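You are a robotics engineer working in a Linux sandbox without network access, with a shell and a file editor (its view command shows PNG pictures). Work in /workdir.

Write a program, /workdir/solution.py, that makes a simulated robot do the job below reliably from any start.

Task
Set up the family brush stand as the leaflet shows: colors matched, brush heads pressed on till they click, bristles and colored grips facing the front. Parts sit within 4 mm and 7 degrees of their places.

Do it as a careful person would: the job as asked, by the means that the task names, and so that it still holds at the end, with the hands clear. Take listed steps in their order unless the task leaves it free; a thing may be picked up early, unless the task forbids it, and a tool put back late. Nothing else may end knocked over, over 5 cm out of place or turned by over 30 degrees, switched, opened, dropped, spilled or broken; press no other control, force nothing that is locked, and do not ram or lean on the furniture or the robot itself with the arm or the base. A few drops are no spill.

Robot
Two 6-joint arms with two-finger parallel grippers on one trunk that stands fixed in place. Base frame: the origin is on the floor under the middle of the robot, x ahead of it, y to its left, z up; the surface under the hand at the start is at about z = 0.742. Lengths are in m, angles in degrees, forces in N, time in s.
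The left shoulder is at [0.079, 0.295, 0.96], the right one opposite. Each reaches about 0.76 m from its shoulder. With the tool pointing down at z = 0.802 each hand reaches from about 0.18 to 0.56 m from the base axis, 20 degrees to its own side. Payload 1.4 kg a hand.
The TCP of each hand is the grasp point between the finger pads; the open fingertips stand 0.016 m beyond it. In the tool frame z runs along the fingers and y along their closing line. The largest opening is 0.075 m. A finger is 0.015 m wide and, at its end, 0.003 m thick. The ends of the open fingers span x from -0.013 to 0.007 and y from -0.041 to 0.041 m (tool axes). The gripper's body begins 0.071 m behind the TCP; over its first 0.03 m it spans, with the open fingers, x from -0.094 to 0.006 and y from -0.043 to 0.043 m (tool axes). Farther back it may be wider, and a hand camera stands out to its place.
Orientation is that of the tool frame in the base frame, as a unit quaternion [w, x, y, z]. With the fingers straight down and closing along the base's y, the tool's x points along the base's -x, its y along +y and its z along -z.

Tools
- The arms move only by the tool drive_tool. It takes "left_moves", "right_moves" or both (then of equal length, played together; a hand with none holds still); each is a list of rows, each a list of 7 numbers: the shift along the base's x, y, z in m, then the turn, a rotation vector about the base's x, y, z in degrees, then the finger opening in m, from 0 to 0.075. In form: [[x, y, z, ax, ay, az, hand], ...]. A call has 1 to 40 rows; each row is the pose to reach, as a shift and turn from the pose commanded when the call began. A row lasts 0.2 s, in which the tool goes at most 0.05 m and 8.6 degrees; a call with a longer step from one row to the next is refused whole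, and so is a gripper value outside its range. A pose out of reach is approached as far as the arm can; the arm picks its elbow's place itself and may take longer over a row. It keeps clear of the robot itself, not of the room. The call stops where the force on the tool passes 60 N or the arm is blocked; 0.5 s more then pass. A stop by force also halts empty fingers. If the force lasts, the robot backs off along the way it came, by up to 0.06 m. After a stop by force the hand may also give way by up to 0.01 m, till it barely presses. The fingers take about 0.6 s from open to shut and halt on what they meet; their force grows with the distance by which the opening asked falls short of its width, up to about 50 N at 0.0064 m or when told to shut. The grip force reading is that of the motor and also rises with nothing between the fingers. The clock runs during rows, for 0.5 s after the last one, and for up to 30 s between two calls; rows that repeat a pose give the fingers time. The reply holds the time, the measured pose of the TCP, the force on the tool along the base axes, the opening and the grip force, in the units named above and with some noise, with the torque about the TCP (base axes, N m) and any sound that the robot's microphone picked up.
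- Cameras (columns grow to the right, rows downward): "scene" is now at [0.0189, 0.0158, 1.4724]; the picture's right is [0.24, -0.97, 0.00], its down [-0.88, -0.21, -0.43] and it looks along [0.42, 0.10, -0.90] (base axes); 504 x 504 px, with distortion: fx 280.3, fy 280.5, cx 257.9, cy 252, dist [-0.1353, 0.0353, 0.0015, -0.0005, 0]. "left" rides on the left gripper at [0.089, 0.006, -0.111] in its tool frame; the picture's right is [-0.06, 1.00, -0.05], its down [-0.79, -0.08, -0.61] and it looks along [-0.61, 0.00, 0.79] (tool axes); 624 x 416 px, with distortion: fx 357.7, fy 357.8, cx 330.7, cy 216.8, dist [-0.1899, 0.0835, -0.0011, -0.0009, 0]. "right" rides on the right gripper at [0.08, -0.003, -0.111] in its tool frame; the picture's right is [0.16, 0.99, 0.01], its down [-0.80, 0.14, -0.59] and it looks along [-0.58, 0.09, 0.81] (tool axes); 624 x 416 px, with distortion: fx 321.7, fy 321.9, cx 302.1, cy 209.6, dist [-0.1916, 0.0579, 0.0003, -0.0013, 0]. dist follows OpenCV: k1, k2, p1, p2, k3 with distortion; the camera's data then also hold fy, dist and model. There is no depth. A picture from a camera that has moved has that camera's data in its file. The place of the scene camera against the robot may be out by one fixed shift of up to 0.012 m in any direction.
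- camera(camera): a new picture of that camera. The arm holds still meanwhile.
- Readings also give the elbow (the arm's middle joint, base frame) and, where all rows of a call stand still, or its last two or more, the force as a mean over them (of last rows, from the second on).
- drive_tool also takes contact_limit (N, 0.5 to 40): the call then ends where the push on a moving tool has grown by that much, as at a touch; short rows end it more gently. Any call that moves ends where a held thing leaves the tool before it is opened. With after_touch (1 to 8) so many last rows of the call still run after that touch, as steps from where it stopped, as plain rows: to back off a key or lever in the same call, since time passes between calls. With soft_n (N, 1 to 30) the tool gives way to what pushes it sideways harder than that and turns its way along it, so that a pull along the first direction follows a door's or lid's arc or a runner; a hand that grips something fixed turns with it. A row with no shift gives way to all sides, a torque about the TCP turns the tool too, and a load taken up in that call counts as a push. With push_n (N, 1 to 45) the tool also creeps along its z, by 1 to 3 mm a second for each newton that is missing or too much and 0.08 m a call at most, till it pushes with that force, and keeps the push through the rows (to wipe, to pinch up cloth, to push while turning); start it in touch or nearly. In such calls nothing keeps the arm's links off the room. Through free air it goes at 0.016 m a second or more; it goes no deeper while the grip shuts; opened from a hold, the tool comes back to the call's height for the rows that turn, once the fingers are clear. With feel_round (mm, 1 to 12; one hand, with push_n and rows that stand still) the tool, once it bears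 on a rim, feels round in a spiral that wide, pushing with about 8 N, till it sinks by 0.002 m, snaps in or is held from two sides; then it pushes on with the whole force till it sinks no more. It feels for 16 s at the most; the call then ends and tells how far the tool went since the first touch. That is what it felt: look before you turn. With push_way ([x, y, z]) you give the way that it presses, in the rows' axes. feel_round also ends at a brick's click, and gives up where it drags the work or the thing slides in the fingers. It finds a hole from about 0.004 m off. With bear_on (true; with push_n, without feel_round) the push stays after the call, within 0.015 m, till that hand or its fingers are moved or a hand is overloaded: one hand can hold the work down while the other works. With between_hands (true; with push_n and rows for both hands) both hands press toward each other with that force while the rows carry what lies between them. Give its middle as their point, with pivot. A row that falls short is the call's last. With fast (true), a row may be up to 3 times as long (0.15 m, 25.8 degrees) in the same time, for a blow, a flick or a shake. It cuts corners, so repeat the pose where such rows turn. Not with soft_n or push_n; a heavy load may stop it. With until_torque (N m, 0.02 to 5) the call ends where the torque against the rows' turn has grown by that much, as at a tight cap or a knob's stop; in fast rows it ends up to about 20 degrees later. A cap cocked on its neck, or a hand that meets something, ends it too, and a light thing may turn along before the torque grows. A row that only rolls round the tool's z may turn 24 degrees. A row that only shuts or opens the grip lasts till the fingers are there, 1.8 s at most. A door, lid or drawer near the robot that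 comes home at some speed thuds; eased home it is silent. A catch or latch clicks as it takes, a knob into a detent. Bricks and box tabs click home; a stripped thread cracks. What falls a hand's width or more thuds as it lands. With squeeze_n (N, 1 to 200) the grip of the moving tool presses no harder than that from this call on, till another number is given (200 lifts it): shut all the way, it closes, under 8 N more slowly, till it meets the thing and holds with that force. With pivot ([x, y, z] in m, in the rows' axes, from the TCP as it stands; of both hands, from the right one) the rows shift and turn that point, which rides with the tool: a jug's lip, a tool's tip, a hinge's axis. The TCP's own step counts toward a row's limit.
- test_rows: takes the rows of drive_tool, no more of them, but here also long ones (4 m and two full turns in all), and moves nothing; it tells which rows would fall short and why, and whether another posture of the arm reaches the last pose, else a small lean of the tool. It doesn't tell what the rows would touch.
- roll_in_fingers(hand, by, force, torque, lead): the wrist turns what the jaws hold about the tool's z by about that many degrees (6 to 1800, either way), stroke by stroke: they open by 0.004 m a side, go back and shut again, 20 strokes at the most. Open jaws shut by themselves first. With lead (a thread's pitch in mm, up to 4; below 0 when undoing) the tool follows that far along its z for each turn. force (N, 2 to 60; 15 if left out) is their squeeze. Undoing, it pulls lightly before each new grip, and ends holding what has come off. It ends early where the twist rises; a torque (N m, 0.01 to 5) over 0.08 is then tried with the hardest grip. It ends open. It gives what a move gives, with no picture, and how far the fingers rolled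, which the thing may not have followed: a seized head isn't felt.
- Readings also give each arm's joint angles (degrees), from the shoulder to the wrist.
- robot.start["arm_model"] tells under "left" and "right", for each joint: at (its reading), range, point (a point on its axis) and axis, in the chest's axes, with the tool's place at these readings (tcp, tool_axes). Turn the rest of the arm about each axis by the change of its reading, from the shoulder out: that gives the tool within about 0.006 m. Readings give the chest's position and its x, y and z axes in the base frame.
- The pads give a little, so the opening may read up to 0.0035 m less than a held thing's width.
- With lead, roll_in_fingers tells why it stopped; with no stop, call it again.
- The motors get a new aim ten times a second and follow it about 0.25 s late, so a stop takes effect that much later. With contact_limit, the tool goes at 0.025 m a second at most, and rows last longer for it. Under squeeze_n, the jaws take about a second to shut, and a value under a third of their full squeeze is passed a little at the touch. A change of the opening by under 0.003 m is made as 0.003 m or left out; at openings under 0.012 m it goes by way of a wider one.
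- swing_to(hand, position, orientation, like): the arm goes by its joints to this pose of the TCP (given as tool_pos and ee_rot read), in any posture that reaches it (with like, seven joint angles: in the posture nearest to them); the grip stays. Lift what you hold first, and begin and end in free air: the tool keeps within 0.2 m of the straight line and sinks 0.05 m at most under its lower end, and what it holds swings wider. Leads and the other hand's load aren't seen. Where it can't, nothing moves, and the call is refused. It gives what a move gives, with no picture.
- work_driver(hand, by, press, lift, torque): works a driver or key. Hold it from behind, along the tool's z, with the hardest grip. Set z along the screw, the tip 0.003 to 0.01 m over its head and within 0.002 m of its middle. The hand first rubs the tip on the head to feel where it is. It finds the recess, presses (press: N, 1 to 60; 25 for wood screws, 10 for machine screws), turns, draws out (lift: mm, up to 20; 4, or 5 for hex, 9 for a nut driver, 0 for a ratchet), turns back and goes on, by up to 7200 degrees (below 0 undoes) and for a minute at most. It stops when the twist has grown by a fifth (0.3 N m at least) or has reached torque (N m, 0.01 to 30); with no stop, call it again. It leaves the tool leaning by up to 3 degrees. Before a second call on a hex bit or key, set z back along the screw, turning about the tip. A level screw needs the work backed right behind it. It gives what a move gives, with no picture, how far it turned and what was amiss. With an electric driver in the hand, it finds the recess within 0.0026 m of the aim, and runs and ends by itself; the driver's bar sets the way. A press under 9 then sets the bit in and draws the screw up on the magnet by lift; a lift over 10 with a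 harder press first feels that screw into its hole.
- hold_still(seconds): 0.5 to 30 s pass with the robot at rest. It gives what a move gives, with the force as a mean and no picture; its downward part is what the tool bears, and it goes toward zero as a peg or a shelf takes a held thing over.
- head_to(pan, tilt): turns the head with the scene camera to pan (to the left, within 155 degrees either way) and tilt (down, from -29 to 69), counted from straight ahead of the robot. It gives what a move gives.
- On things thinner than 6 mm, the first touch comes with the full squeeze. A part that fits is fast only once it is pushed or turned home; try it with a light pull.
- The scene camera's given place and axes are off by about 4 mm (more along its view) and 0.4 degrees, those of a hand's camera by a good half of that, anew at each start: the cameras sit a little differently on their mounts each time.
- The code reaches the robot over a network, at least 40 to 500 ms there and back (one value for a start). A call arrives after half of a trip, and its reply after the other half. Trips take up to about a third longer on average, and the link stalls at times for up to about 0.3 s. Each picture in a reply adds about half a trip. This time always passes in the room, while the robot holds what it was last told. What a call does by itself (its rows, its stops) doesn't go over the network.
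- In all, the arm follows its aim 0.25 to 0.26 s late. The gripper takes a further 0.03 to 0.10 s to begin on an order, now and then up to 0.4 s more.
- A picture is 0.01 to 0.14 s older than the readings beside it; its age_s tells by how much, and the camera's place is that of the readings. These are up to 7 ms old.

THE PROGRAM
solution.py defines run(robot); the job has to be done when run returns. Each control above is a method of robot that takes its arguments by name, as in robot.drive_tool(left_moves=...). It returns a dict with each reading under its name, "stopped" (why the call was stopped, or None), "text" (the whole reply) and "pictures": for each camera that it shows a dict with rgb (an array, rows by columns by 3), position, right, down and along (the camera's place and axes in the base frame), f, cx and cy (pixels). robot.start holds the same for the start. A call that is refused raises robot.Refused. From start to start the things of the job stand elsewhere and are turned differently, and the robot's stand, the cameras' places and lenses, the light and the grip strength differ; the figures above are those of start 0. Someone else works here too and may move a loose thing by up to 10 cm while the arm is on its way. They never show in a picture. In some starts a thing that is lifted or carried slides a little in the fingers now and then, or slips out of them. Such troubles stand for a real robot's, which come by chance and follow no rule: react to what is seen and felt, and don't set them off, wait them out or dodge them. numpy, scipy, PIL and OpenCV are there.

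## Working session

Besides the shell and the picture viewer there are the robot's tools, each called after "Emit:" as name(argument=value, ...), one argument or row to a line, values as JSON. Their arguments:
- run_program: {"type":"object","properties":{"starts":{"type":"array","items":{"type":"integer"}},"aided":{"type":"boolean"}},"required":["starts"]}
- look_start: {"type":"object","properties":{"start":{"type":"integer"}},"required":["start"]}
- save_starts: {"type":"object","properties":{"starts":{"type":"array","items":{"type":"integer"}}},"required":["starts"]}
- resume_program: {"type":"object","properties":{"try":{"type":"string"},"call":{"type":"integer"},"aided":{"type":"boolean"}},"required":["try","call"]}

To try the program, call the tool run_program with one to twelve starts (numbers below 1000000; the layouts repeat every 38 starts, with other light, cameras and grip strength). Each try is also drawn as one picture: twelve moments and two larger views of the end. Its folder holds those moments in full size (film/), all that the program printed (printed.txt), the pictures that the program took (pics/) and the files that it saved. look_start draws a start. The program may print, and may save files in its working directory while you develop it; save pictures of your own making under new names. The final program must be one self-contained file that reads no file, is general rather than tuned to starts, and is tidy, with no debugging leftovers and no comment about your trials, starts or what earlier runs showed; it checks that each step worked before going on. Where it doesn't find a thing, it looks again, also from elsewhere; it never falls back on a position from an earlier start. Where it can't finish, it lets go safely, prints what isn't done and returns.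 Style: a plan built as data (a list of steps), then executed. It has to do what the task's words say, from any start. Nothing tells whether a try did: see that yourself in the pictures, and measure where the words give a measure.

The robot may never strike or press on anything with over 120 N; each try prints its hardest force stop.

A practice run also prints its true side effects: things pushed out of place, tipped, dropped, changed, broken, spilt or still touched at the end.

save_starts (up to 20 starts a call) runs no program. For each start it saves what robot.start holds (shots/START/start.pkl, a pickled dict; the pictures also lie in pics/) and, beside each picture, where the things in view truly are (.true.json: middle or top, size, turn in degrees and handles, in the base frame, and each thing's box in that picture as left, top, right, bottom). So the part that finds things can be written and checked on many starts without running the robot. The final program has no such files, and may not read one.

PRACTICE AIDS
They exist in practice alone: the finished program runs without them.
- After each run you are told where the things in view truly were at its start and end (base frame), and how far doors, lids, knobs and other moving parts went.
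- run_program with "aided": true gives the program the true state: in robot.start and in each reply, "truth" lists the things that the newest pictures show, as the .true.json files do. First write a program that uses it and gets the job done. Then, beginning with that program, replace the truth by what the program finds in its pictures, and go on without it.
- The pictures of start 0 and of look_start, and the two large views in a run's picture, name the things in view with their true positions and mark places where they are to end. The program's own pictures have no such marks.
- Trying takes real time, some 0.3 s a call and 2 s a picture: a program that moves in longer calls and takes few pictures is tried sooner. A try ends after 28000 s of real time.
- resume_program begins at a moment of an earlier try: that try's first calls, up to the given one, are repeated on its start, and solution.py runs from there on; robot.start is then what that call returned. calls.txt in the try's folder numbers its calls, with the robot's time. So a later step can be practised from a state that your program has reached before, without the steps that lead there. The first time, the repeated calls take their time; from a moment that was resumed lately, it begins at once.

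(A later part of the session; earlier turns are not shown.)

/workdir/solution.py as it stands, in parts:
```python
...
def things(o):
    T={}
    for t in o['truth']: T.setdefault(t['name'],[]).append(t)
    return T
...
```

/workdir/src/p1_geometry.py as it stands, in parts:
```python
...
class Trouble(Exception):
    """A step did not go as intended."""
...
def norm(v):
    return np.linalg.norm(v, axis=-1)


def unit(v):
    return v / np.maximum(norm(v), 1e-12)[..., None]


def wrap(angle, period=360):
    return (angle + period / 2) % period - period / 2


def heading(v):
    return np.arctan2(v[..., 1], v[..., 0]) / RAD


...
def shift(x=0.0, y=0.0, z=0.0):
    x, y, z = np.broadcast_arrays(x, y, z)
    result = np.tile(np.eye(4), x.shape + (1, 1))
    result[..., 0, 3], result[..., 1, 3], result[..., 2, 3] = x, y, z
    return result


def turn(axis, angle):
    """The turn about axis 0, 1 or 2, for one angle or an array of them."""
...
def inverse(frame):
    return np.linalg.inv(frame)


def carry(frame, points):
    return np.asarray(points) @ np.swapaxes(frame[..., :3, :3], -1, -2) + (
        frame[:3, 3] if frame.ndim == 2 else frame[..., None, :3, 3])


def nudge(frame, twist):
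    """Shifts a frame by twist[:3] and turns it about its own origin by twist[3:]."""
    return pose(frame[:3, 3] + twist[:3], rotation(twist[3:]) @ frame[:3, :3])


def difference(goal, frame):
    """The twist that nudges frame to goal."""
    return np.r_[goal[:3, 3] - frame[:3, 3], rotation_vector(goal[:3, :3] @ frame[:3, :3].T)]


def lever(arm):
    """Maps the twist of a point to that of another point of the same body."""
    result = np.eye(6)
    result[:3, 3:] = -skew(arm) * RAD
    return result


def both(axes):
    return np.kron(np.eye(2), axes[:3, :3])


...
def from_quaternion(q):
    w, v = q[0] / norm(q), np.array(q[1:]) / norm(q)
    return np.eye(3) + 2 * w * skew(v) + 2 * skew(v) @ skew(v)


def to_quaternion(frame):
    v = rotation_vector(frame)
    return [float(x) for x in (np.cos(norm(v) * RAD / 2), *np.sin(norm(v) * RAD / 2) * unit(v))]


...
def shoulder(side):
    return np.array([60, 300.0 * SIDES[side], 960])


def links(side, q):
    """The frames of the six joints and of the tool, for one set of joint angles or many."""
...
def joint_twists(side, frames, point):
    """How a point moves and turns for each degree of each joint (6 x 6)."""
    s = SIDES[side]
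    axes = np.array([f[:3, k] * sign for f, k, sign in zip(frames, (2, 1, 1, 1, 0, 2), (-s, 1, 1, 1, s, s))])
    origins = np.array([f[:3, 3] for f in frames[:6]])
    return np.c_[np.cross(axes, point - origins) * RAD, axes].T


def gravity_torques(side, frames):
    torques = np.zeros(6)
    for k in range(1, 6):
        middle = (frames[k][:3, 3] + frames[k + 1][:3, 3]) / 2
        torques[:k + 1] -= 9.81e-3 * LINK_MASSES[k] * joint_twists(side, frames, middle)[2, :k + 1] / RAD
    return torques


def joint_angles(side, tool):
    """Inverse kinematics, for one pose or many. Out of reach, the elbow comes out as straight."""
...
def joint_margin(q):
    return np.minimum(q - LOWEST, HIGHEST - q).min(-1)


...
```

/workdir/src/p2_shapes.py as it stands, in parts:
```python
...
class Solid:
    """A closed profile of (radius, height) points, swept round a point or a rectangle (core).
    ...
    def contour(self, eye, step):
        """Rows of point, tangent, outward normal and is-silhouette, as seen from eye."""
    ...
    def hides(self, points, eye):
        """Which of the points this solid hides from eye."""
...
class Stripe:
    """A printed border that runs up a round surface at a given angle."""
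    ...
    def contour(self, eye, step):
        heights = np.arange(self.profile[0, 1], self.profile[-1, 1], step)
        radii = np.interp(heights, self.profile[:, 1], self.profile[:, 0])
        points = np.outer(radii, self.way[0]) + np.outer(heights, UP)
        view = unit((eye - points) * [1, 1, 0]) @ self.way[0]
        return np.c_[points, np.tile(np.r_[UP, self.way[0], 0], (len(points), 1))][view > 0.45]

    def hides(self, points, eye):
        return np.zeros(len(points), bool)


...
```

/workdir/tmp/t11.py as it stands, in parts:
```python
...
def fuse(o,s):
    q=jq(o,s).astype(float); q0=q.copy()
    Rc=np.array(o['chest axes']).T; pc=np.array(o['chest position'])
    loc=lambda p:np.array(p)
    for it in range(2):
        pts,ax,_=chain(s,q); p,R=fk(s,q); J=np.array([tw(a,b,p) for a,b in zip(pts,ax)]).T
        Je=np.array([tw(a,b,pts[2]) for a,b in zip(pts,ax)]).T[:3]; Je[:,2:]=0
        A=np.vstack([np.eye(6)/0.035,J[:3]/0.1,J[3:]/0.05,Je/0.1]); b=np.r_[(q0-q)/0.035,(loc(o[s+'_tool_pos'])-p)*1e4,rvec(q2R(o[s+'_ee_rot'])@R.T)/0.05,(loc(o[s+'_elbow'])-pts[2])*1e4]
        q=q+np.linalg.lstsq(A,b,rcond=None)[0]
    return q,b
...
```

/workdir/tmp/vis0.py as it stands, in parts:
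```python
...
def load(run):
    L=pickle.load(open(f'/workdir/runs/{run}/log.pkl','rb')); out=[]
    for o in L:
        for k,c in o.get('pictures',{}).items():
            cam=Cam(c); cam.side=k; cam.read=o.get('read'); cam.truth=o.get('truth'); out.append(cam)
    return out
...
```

```bash
cd /workdir/src; python3 - <<'E'
import pickle
s=pickle.load(open('/workdir/shots/0/start.pkl','rb')); print({k:v for k,v in s['pictures']['left'].items() if k!='rgb'}); print([k for k in s])
E
cat > p3_parts.py <<'E'

# ---------------------------------------------------------------- the parts

COLOURS = ('pink', 'blue', 'green')
DECK = 24
SOCKETS = dict(zip(COLOURS, (-112, -60, -8)))
SLOT, CIRCLE = 40, 104
TRAY_FLOOR = 4
HANDLE_SIDE = [(14.1, 0), (14.1, 103), (13.3, 120), (12.6, 128), (9.5, 138)]
SHOULDER, COLLAR, SHAFT_TIP = 138, 146, 168
BRUSH = shift(z=67) @ turn(0, 90)


def shape(kind, colour):
    """The solids of a thing. Its origin is the middle of its foot, and its front faces -y."""
    if kind == 'stand':
        return [Solid([(14.6, 0), (18.1, 0), (18.1, 18), (16.6, 18), (14.6, 15)], c, at=shift(x, 0, DECK),
                      creases=(0, 1), hidden=(3, 4)) for c, x in SOCKETS.items()] + [
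            rod((0.4, 0), (0.4, 10.6), colour='grey', core=(12.05, 25.1), at=shift(SLOT, 0, DECK)),
            Solid([(28.6, 0), (32, 0), (32, 2), (28.6, 2)], at=shift(CIRCLE, 0, DECK)),
            rod((0.1, 0), (4.6, 1.9), (6.5, 6.4), (6.5, 19), (5, 22.5), (1.5, DECK), colour='white',
                core=(138.5, 38.5))]
    if kind == 'tray':
        return [Solid([(0, 0), (11, 0), (11, 7.3), (8.4, 7.3), (8.4, TRAY_FLOOR), (0, TRAY_FLOOR)], 'teal',
                      core=(89, 99))]
    if kind == 'handle':
        return [rod(*HANDLE_SIDE, colour='white', creases=(5,)),
                rod((4.4, SHOULDER), (4.4, COLLAR), hidden=(1,)),
                rod((1.8, COLLAR), (1.8, 165.5), (0.75, SHAFT_TIP), hidden=(1,))] + [
            Stripe([(14.1, 35), (14.1, 103), (13.5, 115)], -90 + edge) for edge in (-61, 61)]
    if kind == 'head':
        return [rod((7, 0), (7, 24), (3.65, 36), (3, 67), colour='white'),
                rod((5, -2.7), (6.5, -0.7), (6.5, 3.2), colour='white', at=BRUSH),
                rod((6, 3.2), (6, 10), at=BRUSH, hidden=(1,))]
    if kind == 'ring':
        return [Solid([(4.8, 0), (9, 0), (9, 8.2), (5.6, 8.2)], colour, creases=(2, 3), hidden=(0,))]
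    if kind == 'saucer':
        return [Solid([(0, 0), (28, 0), (28, 14), (26.2, 14), (24, 3), (0, 3)], 'grey', creases=(2, 3))]
    if kind == 'cup':
        return [Solid([(0, 0), (22.8, 0), (27.5, 79), (25.2, 79), (20.8, 3), (0, 3)], 'yellow')]
    return [rod((0.3, 0), (2.7, 2.4), (2.7, 43.6), (0.3, 46), colour='orange', core=(6.3, 19.3))]


# One finger in the tool frame, for a shut gripper: rows of z, front x, back x and thickness.
FINGER = np.array([(9, 6, 1, 1), (-20, 7, -22, 6.3), (-60, 9, -62, 22.5), (-69, 9, -70, 23)])

E
cat > p4_pictures.py <<'E'

# ---------------------------------------------------------------- pictures

# Hue, its leeway and the least saturation of each colour.
HUES = {'pink': (346, 17, 0.22), 'blue': (222, 20, 0.45), 'green': (118, 35, 0.4), 'yellow': (47, 10, 0.75),
        'orange': (28, 11, 0.72), 'teal': (180, 50, 0.08)}


def ramp(value, edge, width):
    return np.clip((value - edge) / width + 0.5, 0, 1)


def sample(image, pixels):
    flat = np.nan_to_num(pixels).astype(np.float32).reshape(-1, 2)
    padded = np.resize(flat, (len(flat) // 1000 + 1, 1000, 2))
    values = cv2.remap(image, padded, None, cv2.INTER_LINEAR, borderMode=cv2.BORDER_REPLICATE)
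    return values.reshape(padded.shape[0] * 1000, -1)[:len(flat)].reshape(pixels.shape[:-1] + image.shape[2:])


class Picture:
    """One picture, with its lens and the maps that the outlines are matched against."""

    def __init__(self, data, camera):
        self.camera, self.rgb = camera, np.asarray(data['rgb'], np.float32)
        self.focal, self.centre = np.array([data['f'], data['fy']]), np.array([data['cx'], data['cy']])
        self.distortion = np.array(data['dist'], float)
        self.size = np.array(self.rgb.shape[1::-1])
        u, _, v = np.linalg.svd(np.array([data['right'], data['down'], data['along']]).T)
        self.given = pose(np.array(data['position']) * 1000, u @ v)
        self.smooth = cv2.GaussianBlur(self.rgb, (0, 0), 0.6)
        self.linear = cv2.GaussianBlur((self.rgb / 255) ** 2.2, (0, 0), 0.6)
        self.blocked = np.zeros(self.rgb.shape[:2], np.float32)
        self.maps = {}

    def project(self, points):
        """Pixels of points that are given in the camera's frame."""
        depth = np.maximum(points[..., 2], 1)
        x, y = np.clip(points[..., 0] / depth, -1.6, 1.6), np.clip(points[..., 1] / depth, -1.6, 1.6)
        k1, k2, p1, p2, k3 = self.distortion
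        r = x * x + y * y
        gain = np.maximum(1 + r * (k1 + r * (k2 + r * k3)), 0.7)
        return np.stack([x * gain + 2 * p1 * x * y + p2 * (r + 2 * x * x),
                         y * gain + 2 * p2 * x * y + p1 * (r + 2 * y * y)], -1) * self.focal + self.centre

    def rays(self, pixels):
        rays = np.ones(np.shape(pixels)[:-1] + (3,))
        rays[..., :2] = 0
        for _ in range(15):
            rays[..., :2] += (pixels - self.project(rays)) / self.focal
        return rays

    def shows(self, pixels):
        return ((pixels > 4) & (pixels < self.size - 5)).all(-1) & (sample(self.blocked, pixels) < 0.5)

    def paint(self, colour, blur=0):
        """How much each pixel looks like the colour, from 0 to 1."""
        if (colour, blur) not in self.maps:
            self.maps[colour, blur] = cv2.GaussianBlur(self.paint(colour), (0, 0), blur) if blur else (
                self.classify(colour) * (1 - self.blocked)).astype(np.float32)
        return self.maps[colour, blur]

    def classify(self, colour):
        balanced = self.smooth / np.float32(255 * self.camera.white)
        hue, saturation, value = np.moveaxis(cv2.cvtColor(balanced, cv2.COLOR_RGB2HSV), 2, 0)
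        if colour == 'white':
            return ramp(-saturation, -0.3, 0.15) * ramp(value, 0.5, 0.2) * (1 - self.classify('teal'))
        if colour == 'grey':
            return ramp(-saturation, -0.18, 0.1) * ramp(-value, -0.75, 0.2) * (1 - self.classify('teal'))
        middle, leeway, least = HUES[colour]
        return (ramp(-np.abs(wrap(hue - middle)), -leeway, leeway / 2) * ramp(saturation, least, 0.1)
                * ramp(value, 0.12, 0.08))

    def grain(self, blur):
        """Direction and clearness of the edges, as cosine and sine of twice their angle."""
        if ('grain', blur) not in self.maps:
            if blur:
                result = cv2.GaussianBlur(self.grain(0), (0, 0), blur) * (1 + blur / 3)
            else:
                gx, gy = (cv2.Sobel(self.smooth, -1, *order) / 8 for order in ((1, 0), (0, 1)))
                xx, xy, yy = (gx * gx).sum(2), (gx * gy).sum(2), (gy * gy).sum(2)
                result = np.dstack([xx - yy, 2 * xy]) * ((1 - self.blocked) / (xx + yy + 120))[..., None]
            self.maps['grain', blur] = result
        return self.maps['grain', blur]

    def across(self, image, pixels, normals, offsets):
        """Contrast along short lines that cross an outline."""
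        lines = pixels[:, None] + offsets[:, None] * normals[:, None]
        sideways = normals[:, None, ::-1] * [1, -1]
        values = sum(sample(image, lines + k * sideways) for k in (-1, 0, 1)) / 3
        return norm(values[:, 3:] - values[:, :-3]) / 1.5

    def edges(self, pixels, normals, reach):
        """How far along its normal the nearest clear edge lies from each pixel, and whether there is one."""
        rows, offsets = np.arange(len(pixels)), np.arange(-reach - 1.25, reach + 1.26, 0.5)
        contrast, middles = self.across(self.smooth, pixels, normals, offsets), offsets[1:-4] + 0.75
        inner = contrast[:, 1:-1]
        peaks = (inner >= contrast[:, :-2]) & (inner > contrast[:, 2:]) & (inner > 3.5)
        best = (peaks * np.sqrt(inner) * np.exp(-0.8 * (middles / reach) ** 2)).argmax(1)
        found = middles[best]
        fine = self.across(self.linear, pixels + found[:, None] * normals, normals, np.arange(-2.25, 2.3, 0.5))
        k = fine[:, 1:-1].argmax(1) + 1
        a, b, c = fine[rows, k - 1], fine[rows, k], fine[rows, k + 1]
        found = found + (k - 3) * 0.5 + np.clip(0.25 * (a - c) / np.minimum(a - 2 * b + c, -1e-9), -0.4, 0.4)
        return found, peaks[rows, best] & self.shows(pixels + found[:, None] * normals)


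class Outline:
    """The points of a thing's outline that a picture should show."""

    def __init__(self, picture, solids, view, screens=(), spacing=3.0):
        """view is the thing's pose in the camera's frame; screens are (solid, pose in that frame)."""
        self.picture, eye = picture, inverse(view)[:3, 3]
        step = max(spacing * norm(eye) / picture.focal[0], 0.6)
        parts = [solid.contour(eye, step) for solid in solids]
        rows = np.vstack(parts)
        colours = np.concatenate([[solid.colour or ''] * len(part) for solid, part in zip(solids, parts)])
        self.whole = len(rows)
        keep = picture.shows(picture.project(carry(view, rows[:, :3])))
        lifted = rows[:, :3] + 0.5 * rows[:, 6:9]
        lifted[:, 2] = np.maximum(lifted[:, 2], np.minimum(rows[:, 2], 30) + 0.5 * (rows[:, 8] < -0.1))
        lifted = carry(view, lifted)
        for solid, frame in [(solid, view) for solid in solids] + list(screens):
            if keep.any():
                back = inverse(frame)
                keep[keep] = ~solid.hides(carry(back, lifted[keep]), back[:3, 3])
        self.rows, self.colours = rows[keep], np.where(rows[:, 9] > 0, colours, '')[keep]

    def __len__(self):
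        return len(self.rows)

    def lay(self, view):
        """Pixels, outward normals there, and how each point moves along its normal with a twist of view."""
        points, project = carry(view, self.rows[:, :3]), self.picture.project
        pixels = project(points)
        slopes = np.stack([project(points + 0.01 * axis) - pixels for axis in np.eye(3)], -1) / 0.01
        along, outward = (np.einsum('nij,nj->ni', slopes, self.rows[:, k:k + 3] @ view[:3, :3].T) for k in (3, 6))
        normals = unit(along[:, ::-1] * [1, -1])
        normals *= np.where((normals * outward).sum(1) < 0, -1, 1)[:, None]
        pulls = np.einsum('ni,nij->nj', normals, slopes)
        return pixels, normals, np.c_[pulls, np.cross(points - view[:3, 3], pulls) * RAD]

    def scores(self, view, twists, blur):
        """How well edges and colours agree with the outline after each of the twists of view."""
        picture, few = self.picture, slice(None, None, len(self) // 110 + 1)
        normals, colours = self.lay(view)[1][few], self.colours[few]
        arms = self.rows[few, :3] @ view[:3, :3].T
        turned = np.cross(twists[:, None, 3:] * RAD, arms)
        pixels = picture.project(view[:3, 3] + twists[:, None, :3] + arms + turned
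                                 + np.cross(twists[:, None, 3:] * RAD, turned) / 2)
        doubled = np.c_[normals[:, 0] ** 2 - normals[:, 1] ** 2, 2 * normals[:, 0] * normals[:, 1]]
        total = (sample(picture.grain(blur), pixels) * doubled).sum((1, 2)) / len(arms)
        tints = set(colours) - {''}
        for colour in tints:
            chosen, paint = colours == colour, picture.paint(colour, blur)
            inward = normals[chosen] * (1.2 + 0.8 * blur)
            inside, outside = sample(paint, pixels[:, chosen] - inward), sample(paint, pixels[:, chosen] + inward)
            total += (inside - 0.7 * outside).sum(1) / max(chosen.sum(), 8) / len(tints)
        return total

    def search(self, view, covariance, random):
        """The twist of view that matches best among those that the covariance makes likely."""
        values, vectors = np.linalg.eigh(covariance)
        root = vectors * np.sqrt(np.maximum(values, 0))
        spread = np.sqrt(((self.lay(view)[2] @ root) ** 2).sum(1).mean())
        parents, width = np.zeros((1, 6)), 1.3
        while spread * width > 0.9:
            count = int(np.clip(250 * spread * width, 300, 2500))
            tries = parents[random.integers(len(parents), size=count)] + width * random.normal(size=(count, 6))
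            tries = np.vstack([parents, tries])
            blur = max(k for k in (0, 1, 2, 4) if k <= spread * width / 4)
            merit = self.scores(view, tries @ root.T, blur) - 0.004 * (tries ** 2).sum(1)
            parents, width = tries[np.argsort(-merit)[:8]], width * 0.5
        return root @ parents[0]

E
cat > p5_filter.py <<'E'

# ---------------------------------------------------------------- estimation

class Filter:
    """A Kalman filter over everything that is not known exactly."""

    def __init__(self):
        self.x, self.P = np.zeros(0), np.zeros((0, 0))

    def add(self, sigmas, means=0.0):
        slots = len(self.x) + np.arange(len(sigmas))
        self.x, self.P = np.pad(self.x, (0, len(slots))), np.pad(self.P, (0, len(slots)))
        self.x[slots] = means
        self.loosen(slots, sigmas)
        return slots

    def loosen(self, slots, sigmas):
        self.P[slots, slots] += np.square(sigmas)

    def fade(self, slots, sigmas, keep=0.0):
        """Keeps only that share of what is known about the slots."""
        self.x[slots] *= keep
        self.P[slots] *= keep
        self.P[:, slots] *= keep
        self.loosen(slots, np.multiply(sigmas, np.sqrt(1 - keep ** 2)))

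    def pick(self, slots, weights=None):
        rows = np.zeros((len(slots) if weights is None else len(weights), len(self.x)))
        rows[:, slots] = np.eye(len(slots)) if weights is None else weights
        return rows

    def covariance(self, rows):
        return rows @ self.P @ rows.T

    def update(self, rows, information, pull):
        """Takes in a measurement of rows @ x, given as its information matrix and vector."""
        link = self.P @ rows.T
        gain = link @ np.linalg.inv(np.eye(len(rows)) + information @ rows @ link)
        self.x = self.x + gain @ pull
        self.P = self.P - gain @ information @ link.T
        self.P = (self.P + self.P.T) / 2

    def tell(self, rows, errors, sigmas):
        weights = 1 / np.square(sigmas)
        self.update(rows, np.diag(weights), weights * errors)


class Thing:
    """A thing on the table or in a hand. Its pose is kept in the base frame or in the holder's tool frame."""

    def __init__(self, state, kind, colour=None, name=None):
        self.state, self.kind, self.colour = state, kind, colour
        self.name = name or ' '.join(filter(None, (colour, kind)))
        self.solids, self.slots = shape(kind, colour), state.add(np.zeros(6))
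        self.base, self.holder, self.facing_known, self.placed = None, None, kind != 'handle', False

    def put(self, frame, sigmas, holder=None):
        self.base, self.holder = frame, holder
        self.state.fade(self.slots, sigmas)

    def local(self):
        return nudge(self.base, self.state.x[self.slots])

    def pose(self):
        return self.holder.pose() @ self.local() if self.holder else self.local()

    def rows(self):
        """How the pose changes with the filter's state."""
        if not self.holder:
            return self.state.pick(self.slots)
        tool = self.holder.pose()
        return (self.state.pick(self.slots, both(tool))
                + lever(tool[:3, :3] @ self.local()[:3, 3]) @ self.holder.rows())

    def screens(self, to_camera):
        return [(solid, to_camera @ self.pose()) for solid in self.solids]


class Camera:
    """A camera on a hand, or the scene camera if arm is None."""

    def __init__(self, state, name, data, arm=None):
        self.state, self.name, self.arm, self.white = state, name, arm, np.array([1.0, 0.95, 0.87])
        given = Picture(data, self).given
        self.mount = inverse(arm.read) @ given if arm else given
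        self.slots = state.add([2.5, 2.5, 3.5, 0.3, 0.3, 0.3] if arm else [8, 8, 8, 0.6, 0.6, 0.6])
        self.shake = [0.15, 0.15, 0.15, 0.04, 0.04, 0.04] if arm else [1, 1, 1, 0.1, 0.1, 0.1]
        self.jitter = state.add(self.shake)

    def receive(self, data):
        picture = Picture(data, self)
        self.state.fade(self.jitter, self.shake)
        if self.arm:
            self.arm.note(picture.given @ inverse(self.mount))
            for corners in self.finger_pieces():
                pixels = picture.project(carry(inverse(self.local()), corners))
                cv2.fillConvexPoly(picture.blocked, cv2.convexHull(np.round(pixels).astype(np.int32)), 1)
            picture.blocked = cv2.dilate(picture.blocked, np.ones((7, 7)))
        else:
            self.mount = picture.given
        return picture

    def finger_pieces(self):
        half = self.arm.gap / 2
        for side in (1, -1):
            for piece in zip(FINGER, FINGER[1:]):
                yield np.array([(x, side * (half + y), z) for z, front, back, thick in piece
                                for x in (front, back) for y in (0, thick)])
        yield np.array([(x, y, z) for x in (8, -90) for y in (-half - 24, half + 24, 42, -42) for z in (-69, -95)])

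    def local(self):
        return nudge(self.mount, self.state.x[self.slots])

    def pose(self):
        frame = self.arm.pose() @ self.local() if self.arm else self.local()
        return frame @ nudge(np.eye(4), self.state.x[self.jitter])

    def rows(self):
        shaken = self.state.pick(self.jitter, both(self.pose()))
        if not self.arm:
            return shaken + self.state.pick(self.slots)
        tool = self.arm.pose()
        return (shaken + self.state.pick(self.slots, both(tool))
                + lever(tool[:3, :3] @ self.local()[:3, 3]) @ self.arm.rows())

    def view(self, thing):
        """The thing's pose in this camera's frame, and how it changes with the filter's state."""
        eye, frame = self.pose(), thing.pose()
        return inverse(eye) @ frame, both(eye).T @ (thing.rows() - lever(frame[:3, 3] - eye[:3, 3]) @ self.rows())


class Match:
    """The fit of a thing's outline to a picture, starting from a view with a covariance."""

    def __init__(self, picture, solids, view, covariance, screens, random):
        self.quality, self.surprise, self.score, self.view = 0.0, 0.0, -1.0, view
        outline = Outline(picture, solids, view, screens)
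        self.count = len(outline)
        if self.count < 14:
            return
        twist = outline.search(view, covariance, random)
        for reach in (3, 2, 1.5):
            if reach > 1.5:
                outline = Outline(picture, solids, nudge(view, twist), screens)
            if len(outline) < 14:
                return
            pixels, normals, slopes = outline.lay(nudge(view, twist))
            offsets, found = picture.edges(pixels, normals, reach)
            wanted = offsets + slopes @ twist
            for _ in range(4):
                errors = wanted - slopes @ twist
                weights = found / (1 + (errors / (0.3 * reach)) ** 2) ** 1.5 / (0.1 + 0.002 * len(outline))
                # All edges of one outline may lie a little too far out or in together.
                common = slopes.T @ weights / (weights.sum() + 1 / 0.12 ** 2)
                self.information = slopes.T @ (weights[:, None] * (slopes - common))
                self.pull = (slopes - common).T @ (weights * wanted)
                scaled = np.linalg.solve(np.eye(6) + self.information @ covariance, self.pull)
                twist = covariance @ scaled
        self.view, self.surprise, self.count = nudge(view, twist), twist @ scaled, len(outline)
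        self.quality = np.mean(found & (np.abs(wanted - slopes @ twist) < 0.7))
        self.score = outline.scores(self.view, np.zeros((1, 6)), 0)[0]
        self.outline = outline

E
cat > p6_arm.py <<'E'

# ---------------------------------------------------------------- the arms

STIFFNESS = np.array([80, 80, 80, 10, 10, 10]) * RAD
DRAG = np.array([0.3, 1.1, 0.9, 0.85, 0.6, 0.55])
PULSE_START = np.array([0.5, 2.2, 1.6, 1.4, 0.9, 0.9])
PULSE_GAIN = np.array([0.5, 0.75, 0.6, 0.5, 0.4, 0.4])
PULSE_SCATTER = np.array([0.08, 0.25, 0.2, 0.1, 0.1, 0.1])
SLACK = np.array([0.08, 0.1, 0.12, 0.2, 0.15, 0.15, 0.5, 0.5, 0.5])
SUBSETS = [np.array([k >> j & 1 for j in range(6)], bool) for k in range(1, 64)]


class Slipped(Trouble):
    """The held thing has left the fingers."""


class Arm:
    """Moves one arm, with its joints' friction and its calibration taken into account."""

    def __init__(self, robot, state, side):
        self.robot, self.state, self.side = robot, state, side
        self.errors = state.add([1, 1.5, 1.5, 3, 1.5, 1.5] + [0, 0.06, 0.15, 0.4, 0.6, 0] + [0.03] * 6 + [0.3] * 6,
                                [0] * 12 + [-0.11, -0.055, -0.01, -0.02, -0.04, -0.04] + [0] * 6).reshape(4, 6)
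        self.footing = state.add([9, 3, 6, 0.3, 0.6, 0], [0, 0, 0, 0, -0.9, 0])
        self.slack = state.add(SLACK)
        self.q, self.held, self.sounds = None, None, []
        self.bias, self.pulses = np.zeros(6), np.array([PULSE_START, PULSE_START])
        self.listen(robot.start)
        self.command, self.opening = self.q.copy(), min(self.gap, 75)
        self.camera = Camera(state, side, robot.start['pictures'][side], self)

    def listen(self, reply):
        """Takes in the readings of a reply."""
        told = pose(np.array(reply[self.side + '_tool_pos']) * 1000, from_quaternion(reply[self.side + '_ee_rot']))
        reckoned = links(self.side, np.delete(reply[self.side + '_joint angles'], 2))[-1]
        self.note(nudge(told, difference(reckoned, told) * [0, 0, 0, 0.5, 0.5, 0.5]))
        self.gap = reply[self.side + '_finger_gap'] * 1000
        self.reply = reply

    def note(self, read):
        q = joint_angles(self.side, read)
        if self.q is not None:
            self.state.fade(self.slack, SLACK, np.exp(-norm(q - self.q) / 30))
        self.read, self.q = read, q
        self.torques = gravity_torques(self.side, links(self.side, q))

    def causes(self, q, torques, lead=0.0):
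        """What the joints' errors are proportional to: one, load, play and angle."""
        return np.array([np.ones(6), torques, np.tanh(2 * lead / DRAG), (q - [30, 20, 90, 50, 90, 0]) / 60])

    def bend(self, causes):
        return (self.state.x[self.errors] * causes).sum(0) + self.state.x[self.slack[:6]]

    def floor(self):
        """The shift and tilt of the whole arm."""
        twist = self.state.x[self.footing] + np.r_[self.state.x[self.slack[6:]], 0, 0, 0]
        return nudge(pose(shoulder(self.side)), twist) @ pose(-shoulder(self.side))

    def present_causes(self):
        return self.causes(self.q, self.torques, self.command - self.bias - self.q)

    def pose(self):
        """Where the tool truly is."""
        return self.floor() @ links(self.side, self.q + self.bend(self.present_causes()))[-1]

    def twists(self, point):
        return joint_twists(self.side, links(self.side, self.q + self.bend(self.present_causes())),
                            carry(inverse(self.floor()), point))

    def rows(self):
        place, pick = self.pose()[:3, 3], self.state.pick
        twists = self.twists(place)
        return (pick(self.errors.ravel(), np.hstack([twists * cause for cause in self.present_causes()]))
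                + pick(self.footing, lever(place - shoulder(self.side)))
                + pick(self.slack, np.c_[twists, np.eye(6)[:, :3]]))

    def solve(self, tool):
        """The joint readings at which the tool truly has this pose."""
        q = joint_angles(self.side, inverse(self.floor()) @ tool)
        return q - self.bend(self.causes(q, gravity_torques(self.side, links(self.side, q))))

    def send(self, commands, opening=None, **options):
        """Plays a list of joint commands, one row each."""
        self.opening = self.opening if opening is None else float(np.clip(opening, 0, 75))
        path = [self.command]
        for q in commands:
            q = np.clip(q, LOWEST - [0, 0, 5, 0, 0, 0], HIGHEST)
            step = difference(links(self.side, q)[-1], links(self.side, path[-1])[-1])
            path += list(np.linspace(path[-1], q, int(max(norm(step[:3]) / 42, norm(step[3:]) / 7.5)) + 2)[1:])
        for first in range(1, len(path), 40):
            start, chunk = links(self.side, self.command)[-1], path[first:first + 40]
            rows = [[*map(float, difference(tool, start) * [1e-3, 1e-3, 1e-3, 1, 1, 1]), self.opening / 1000]
                    for tool in links(self.side, chunk)[-1]]
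            self.listen(self.robot.drive_tool(**{self.side + '_moves': rows}, **options))
            self.command = chunk[-1]
            self.sounds += [line for line in self.reply['text'].splitlines() if 'click' in line]
            if self.reply['stopped']:
                reason = self.reply['stopped']
                self.resume()
                raise (Slipped if self.held else Trouble)(f'the {self.side} arm was stopped: {reason}')

    def resume(self):
        """Sets the commanded pose to where the arm is."""
        self.command = self.q.copy()
        self.listen(self.robot.swing_to(hand=self.side, position=[float(x) for x in self.read[:3, 3] / 1000],
                                        orientation=to_quaternion(self.read),
                                        like=self.reply[self.side + '_joint angles']))

    def follow(self, path, speed=100.0, push=np.zeros(6), opening=None):
        """Goes through the joint angles of path. Each command leads its joint by what friction holds it back."""
        steps = [self.q]
        for q in path:
            twist = difference(links(self.side, q)[-1], links(self.side, steps[-1])[-1])
            count = int(max(norm(twist[:3]), 5 * norm(twist[3:])) / (0.2 * speed)) + 1
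            steps += list(np.linspace(steps[-1], q, count + 1)[1:])
        steps = np.array(steps)
        ahead = steps[np.minimum(np.arange(len(steps)) + 2, len(steps) - 1)] - steps[np.maximum(np.arange(len(steps)) - 6, 0)]
        leads = DRAG * np.clip(ahead / 0.25, -1, 1)
        commands = steps + self.bias + leads + np.outer(np.linspace(0, 1, len(steps)), push)
        self.send([*commands, commands[-1]], opening)
        clear = np.abs(ahead[-1]) > 1
        if not push.any():
            self.bias += 0.25 * clear * np.clip(steps[-1] - self.q, -0.6, 0.6)

    def line(self, tool):
        """Joint angles along the straight way to a pose."""
        start = self.pose()
        twist = difference(tool, start)
        count = int(max(norm(twist[:3]) / 15, norm(twist[3:]) / 4)) + 1
        path = [self.solve(nudge(start, twist * k / count)) for k in range(1, count + 1)]
        if joint_margin(np.array(path)).min() < -2:
            raise Trouble('out of reach')
        return path

    def glide(self, tool, speed=40.0, force=0.0):
        """Goes straight to a pose and presses down there with force (N)."""
        self.follow(self.line(tool), speed, self.pressing(force))

    def pressing(self, force):
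        return -force * self.twists(self.pose()[:3, 3])[2] / RAD / 1000 / STIFFNESS

    def relax(self):
        self.send([self.q + self.bias])

    def settle(self, goal, tolerances, point=np.eye(4), tries=10):
        """Brings a frame that rides on the tool to goal, with short pulses that break the joints' friction."""
        weights = 1 / np.asarray(tolerances, float)
        for _ in range(tries):
            frame = self.pose() @ point
            error = difference(goal, frame) * weights
            if norm(error) < 1:
                return True
            self.pulse(self.best_step(self.twists(frame[:3, 3]) * weights[:, None], error))
        return norm(difference(goal, self.pose() @ point) * weights) < 1

    @staticmethod
    def best_step(twists, error):
        """The step of the joints that is likely to leave the least error. Coarse joints stay out if they can."""
        best, least = None, np.inf
        for chosen in SUBSETS:
            effects, step = (twists[:, chosen] ** 2).sum(0), np.zeros(6)
            step[chosen] = np.linalg.solve(twists[:, chosen].T @ twists[:, chosen] + np.diag(0.01 * effects),
                                           twists[:, chosen].T @ error)
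            cost = norm(twists @ step - error) ** 2 + effects @ (0.5 * PULSE_SCATTER ** 2 + 0.01 * step ** 2)[chosen]
            if cost < least:
                best, least = step, cost
        return best

    def pulse(self, step):
        way, before = np.sign(step), self.q
        side, small = (way > 0).astype(int), np.abs(step) < 0.6
        rest = before + step + self.bias
        peak = before + self.bias + way * self.pulses[side, range(6)] + step / PULSE_GAIN
        if small.all():
            self.send([rest, peak, rest])
        else:
            lead = rest + way * DRAG
            self.send([np.where(small, rest, lead)] * 2 + [np.where(small, peak, lead), rest])
        shortfall = np.clip(way * (before + step - self.q), -0.4, 0.4)
        self.pulses[side, range(6)] += 0.6 * small * shortfall / PULSE_GAIN
        self.pulses = np.clip(self.pulses, 0.4 * PULSE_START, 1.9 * PULSE_START)

    def grip(self, opening, squeeze=None):
        self.send([self.command] * 2, opening, **({'squeeze_n': squeeze} if squeeze else {}))

E
```

```text
{'position': array([0.2352, 0.2293, 1.076 ]), 'right': array([0.0612, 0.9966, 0.0559]), 'down': array([ 0.7896, -0.0826,  0.608 ]), 'along': array([ 0.6105,  0.0069, -0.7919]), 'f': 357.7, 'cx': 330.7, 'cy': 216.8, 'fy': 357.8, 'dist': array([-0.1899,  0.0835, -0.0011, -0.0009,  0.    ]), 'model': 'radial', 'age_s': 0.037}
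['stopped', 'text', 'time_s', 'left_tool_pos', 'left_ee_rot', 'left_force', 'left_ft_torque', 'left_finger_gap', 'left_finger_force', 'left_joint angles', 'left_elbow', 'right_tool_pos', 'right_ee_rot', 'right_force', 'right_ft_torque', 'right_finger_gap', 'right_finger_force', 'right_joint angles', 'right_elbow', 'chest position', 'chest axes', 'head pan, tilt', 'pictures', 'arm_model']
```

```bash
cd /workdir/src; cat > p7_world.py <<'E'

# ---------------------------------------------------------------- the world

RANKS = ('stand', 'tray', 'handle', 'cup', 'saucer', 'floss', 'head', 'ring')


class World:
    """The robot and what it knows of the things on the table."""

    def __init__(self, robot):
        self.robot, self.state, self.random = robot, Filter(), np.random.default_rng(0)
        self.arms = {side: Arm(robot, self.state, side) for side in SIDES}
        self.overview = Camera(self.state, 'scene', robot.start['pictures']['scene'])
        self.table_slot = self.state.add([8], 742)
        self.things = []

    def add(self, kind, colour=None, name=None):
        self.things.append(Thing(self.state, kind, colour, name))
        return self.things[-1]

    def located(self):
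        return sorted((t for t in self.things if t.base is not None), key=lambda t: RANKS.index(t.kind))

    def table(self):
        return self.state.x[self.table_slot[0]]

    def rest(self, thing, height, sigma):
        """Tells the filter how high the thing's origin is over the table."""
        rows = thing.rows()[2:3] - self.state.pick(self.table_slot)
        self.state.tell(rows, [self.table() + height - thing.pose()[2, 3]], [sigma])

    def shoot(self, camera):
        return camera.receive(self.robot.camera(camera=camera.name)['pictures'][camera.name])

    def screens(self, camera, thing):
        """The solids that may hide the thing from the camera."""
        back, result = inverse(camera.pose()), []
        place = (back @ thing.pose())[:3, 3]
        for other in self.located():
            frame = back @ other.pose()
            near = norm(frame[:3, 3] - place * np.clip(frame[:3, 3] @ place / (place @ place), 0, 1))
            if other is not thing and other.kind != 'tray' and near < 330:
                result += [(solid, frame) for solid in other.solids if isinstance(solid, Solid)]
        return result

    def match(self, picture, thing, extra=np.zeros(6)):
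        camera = picture.camera
        view, rows = camera.view(thing)
        axes = both(camera.pose() if not thing.holder else inverse(thing.holder.pose()) @ camera.pose())
        covariance = self.state.covariance(rows) + axes.T @ np.diag(np.square(extra)) @ axes
        solids = [s for s in thing.solids if thing.facing_known or isinstance(s, Solid)]
        return Match(picture, solids, view, covariance, self.screens(camera, thing), self.random)

    def absorb(self, picture, thing, match):
        state, (start, _) = self.state, picture.camera.view(thing)
        x, P = state.x.copy(), state.P
        for _ in range(2):
            view, rows = picture.camera.view(thing)
            curved = difference(view, start) - rows @ (state.x - x)
            state.x, state.P = x, P
            state.update(rows, match.information, match.pull - match.information @ curved)

    def study(self, picture):
        """Fits everything that the picture should show. Returns the match for each such thing."""
        matches = {}
        for thing in self.located():
            view = picture.camera.view(thing)[0]
            middle = carry(view, [0, 0, thing.solids[0].high[2] / 2])
            if middle[2] < 0.3 * norm(middle) or picture.camera.arm and norm(middle) > 600:
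                continue
            match = self.match(picture, thing)
            if match.count >= 14:
                match.good = match.quality > 0.5 and match.surprise < 30 and match.score > 0.5
                if match.good:
                    self.absorb(picture, thing, match)
                matches[thing] = match
        return matches

E
cat > ../tmp/dev.py <<'E'

import sys, pickle, time
np.set_printoptions(precision=2, suppress=True, linewidth=220)
class Spy:
    def __init__(s, robot):
        s.r=robot; s.start=robot.start; s.Refused=robot.Refused; s.log=[('start',{},robot.start)]; s.truth={}; s.keep(robot.start)
    def keep(s,o):
        s.now=o.get('truth',[])
    def __getattr__(s,name):
        def call(**kw):
            o=getattr(s.r,name)(**kw); s.log.append((name,kw,o)); s.keep(o); return o
        return call
    def dump(s): pickle.dump(s.log,open('calls.pkl','wb'))
KIND={'stand':'stand','tray':'tray','handle':'handle','head':'head','ring':'ring','saucer':'saucer','cup':'cup','box':'floss'}
def true_pose(t):
    k=KIND.get(t['name'].split()[-1]); T=pose(np.r_[t['centre'][:2],t['foot_top_z'][0]]*1000)@turn(2,t['yaw'])
    return T@shift(0,1.5) if k=='head' else T
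def from_truth(w,truth,noise=3):
    for t in truth:
        k=KIND.get(t['name'].split()[-1])
        if not k or 'size' not in t: continue
        c=t['name'].split()[0]; th=w.add(k,c if c in COLOURS else None); T=true_pose(t); th.true=t; th.facing_known=True
        lv=0.03 if k in('stand','tray') else 0.2
        th.put(T,[noise,noise,20,lv,lv,2])
        z0=[x for x in truth if 'stand' in x['name']][0]['foot_top_z'][0]
        w.state.x[w.table_slot]=z0*1000
        w.rest(th,round((t['foot_top_z'][0]-z0)*250)*4,0.1)
def lookat(target,dist,az,pitch,lift=0.2):
    R=aim(az,pitch); ax=unit(R[:3,:3]@(np.array([-0.6,0,0.8])+lift*np.array([0.8,0,0.6])))
    return pose(np.array(target)-dist*ax-R[:3,:3]@[83,0,-110],R[:3,:3])
def overlay(w,pic,matches,name=None,S=2):
    im=cv2.resize(pic.rgb[...,::-1].astype(np.uint8),None,fx=S,fy=S,interpolation=cv2.INTER_CUBIC)
    cs,_=cv2.findContours(cv2.resize(pic.blocked,None,fx=S,fy=S).astype(np.uint8),cv2.RETR_LIST,cv2.CHAIN_APPROX_SIMPLE); cv2.drawContours(im,cs,-1,(0,255,255),1)
    for t,m in matches.items():
        if hasattr(m,'outline'):
            for u in m.outline.lay(m.view)[0]: cv2.circle(im,tuple(int(k) for k in ((u+.5)*S-.5)*8),8,(255,0,255) if m.good else (0,0,255),-1,cv2.LINE_AA,3)
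    if pic.camera.arm: im=im[::-1,::-1].copy()
    if name: cv2.putText(im,name,(5,25),0,0.8,(0,255,255),2); cv2.imwrite(name+'.jpg',im,[1,88])
    return im
def brief(ms): return ' '.join(f"{t.name.replace(' ','')}{'' if m.good else '!'}({m.count},{m.quality:.2f},{m.score:.2f},{m.surprise:.0f})" for t,m in ms.items())
E
cat > ../tmp/e5.py <<'E'
def run(robot):
    sys.stdout=open('out.txt','w',buffering=1); robot=Spy(robot); w=World(robot); from_truth(w,robot.start['truth']); st=w.located()[0]
    def look(a):
        t=time.process_time(); p=w.shoot(a.camera); ms=w.study(p); n=len(robot.log)-1; overlay(w,p,ms,f'o{n:03d}'); print(n,a.side,f'{time.process_time()-t:.1f}s',brief(ms))
    for s,a in w.arms.items():
        a.follow([a.solve(pose([310,330*SIDES[s],1010])@aim(0,25)),a.solve(pose([300,420*SIDES[s],1020])@aim(20*SIDES[s],25))],150)
    robot.head_to(pan=3,tilt=58); p=w.shoot(w.overview); ms=w.study(p); overlay(w,p,ms,'scene',3); print(brief(ms))
    for s,a in w.arms.items():
        c=st.pose()[:3,3]; tr=[t for t in w.things if t.kind=='tray' and (t.pose()[1,3]>100)==(s=='left')][0].pose()[:3,3]
        k=0
        for tgt,d,daz,pitch in ((c,400,0,20),(c,350,30,30),(c,350,-30,15),(tr,380,0,5),(tr,380,35,15),(tr,380,-35,15),(c,320,0,10)):
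            T=lookat(tgt,d,heading(tgt-shoulder(s))+daz,pitch); T[2,3]=max(T[2,3],w.table()+215)
            if joint_margin(a.solve(T))<3: print('skip',a.solve(T)); continue
            a.follow([a.solve(T)],150,opening=[75,50,30,16,0,40,75][k]); k+=1; a.send([a.command]*2)
            print('   err',difference(T,a.pose()),a.bias); look(a)
        for k in range(3):
            T=a.pose(); T[:3,3]+=w.random.normal(size=3)*[8,8,3]; n=len(robot.log)
            ok=a.settle(T,[0.4,0.4,2,1,1,1],tries=15); print('settle',ok,len(robot.log)-n,difference(T,a.pose()),a.pulses.ravel()); look(a); print('   after look',difference(T,a.pose()))
            T=shift(z=-15)@T; a.glide(T,20); print('   glide',difference(T,a.pose())); T=shift(z=15)@T; a.glide(T,20); print('   glide',difference(T,a.pose()))
        a.resume(); print('resume',difference(T,a.pose()))
        a.follow([a.solve(pose([300,420*SIDES[s],1020])@aim(20*SIDES[s],25))],150)
        print(w.state.x[a.errors],w.state.x[a.footing],w.state.x[a.camera.slots])
    for t in w.things: print(t.name,difference(t.pose(),true_pose(t.true)))
    robot.dump()
E
cat > ../mk.sh <<'E'
#!/bin/bash
cd /workdir; cat src/p*.py tmp/dev.py "$@" > solution.py; python3 -m py_compile solution.py
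E
chmod +x ../mk.sh; ../mk.sh tmp/e5.py
```

```text
(no output)
```

Emit:
run_program(
  starts=[1],
  aided=true,
)

```text
start 1: the program ran to its end; ended at 248 s after 141 calls; force stops 0; side effects: none; picture: runs/012_start1/film.png
truly, at the start (base frame, m): family brush stand middle [0.565, 0.154, 0.755], turned -89.0 degrees; pink toothbrush handle middle [0.506, 0.475, 0.822], turned -59.0 degrees; pink ring middle [0.481, -0.152, 0.742], turned -152.0 degrees; blue toothbrush handle middle [0.515, 0.416, 0.822], turned -123.0 degrees; blue ring middle [0.489, -0.09, 0.742], turned -52.0 degrees; green toothbrush handle middle [0.525, 0.357, 0.822], turned -24.0 degrees; green ring middle [0.493, -0.248, 0.742], turned -63.0 degrees; floss box middle [0.421, 0.442, 0.761], turned -123.0 degrees; gray drip saucer middle [0.428, -0.16, 0.746], turned 7.0 degrees; yellow rinsing cup middle [0.408, 0.385, 0.778], turned 22.0 degrees; brush head middle [0.545, -0.121, 0.779], turned -97.0 degrees; brush head middle [0.538, -0.181, 0.779], turned -64.0 degrees; brush head middle [0.524, -0.228, 0.775], turned -109.0 degrees; handle tray middle [0.451, 0.406, 0.742], turned -81.0 degrees; brush head tray middle [0.475, -0.173, 0.746], turned -97.0 degrees
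truly, at the end (base frame, m): family brush stand middle [0.565, 0.154, 0.755], turned -89.0 degrees; pink toothbrush handle middle [0.506, 0.475, 0.822], turned -59.0 degrees; pink ring middle [0.481, -0.152, 0.742], turned -152.0 degrees; blue toothbrush handle middle [0.515, 0.416, 0.822], turned -123.0 degrees; blue ring middle [0.489, -0.09, 0.742], turned -52.0 degrees; green toothbrush handle middle [0.525, 0.357, 0.822], turned -24.0 degrees; green ring middle [0.493, -0.248, 0.742], turned -63.0 degrees; floss box middle [0.421, 0.442, 0.761], turned -123.0 degrees; gray drip saucer middle [0.428, -0.16, 0.746], turned 7.0 degrees; yellow rinsing cup middle [0.408, 0.385, 0.778], turned 22.0 degrees; brush head middle [0.545, -0.121, 0.779], turned -97.0 degrees; brush head middle [0.538, -0.181, 0.779], turned -64.0 degrees; brush head middle [0.524, -0.228, 0.775], turned -109.0 degrees; handle tray middle [0.451, 0.406, 0.742], turned -81.0 degrees; brush head tray middle [0.475, -0.173, 0.746], turned -97.0 degrees
```

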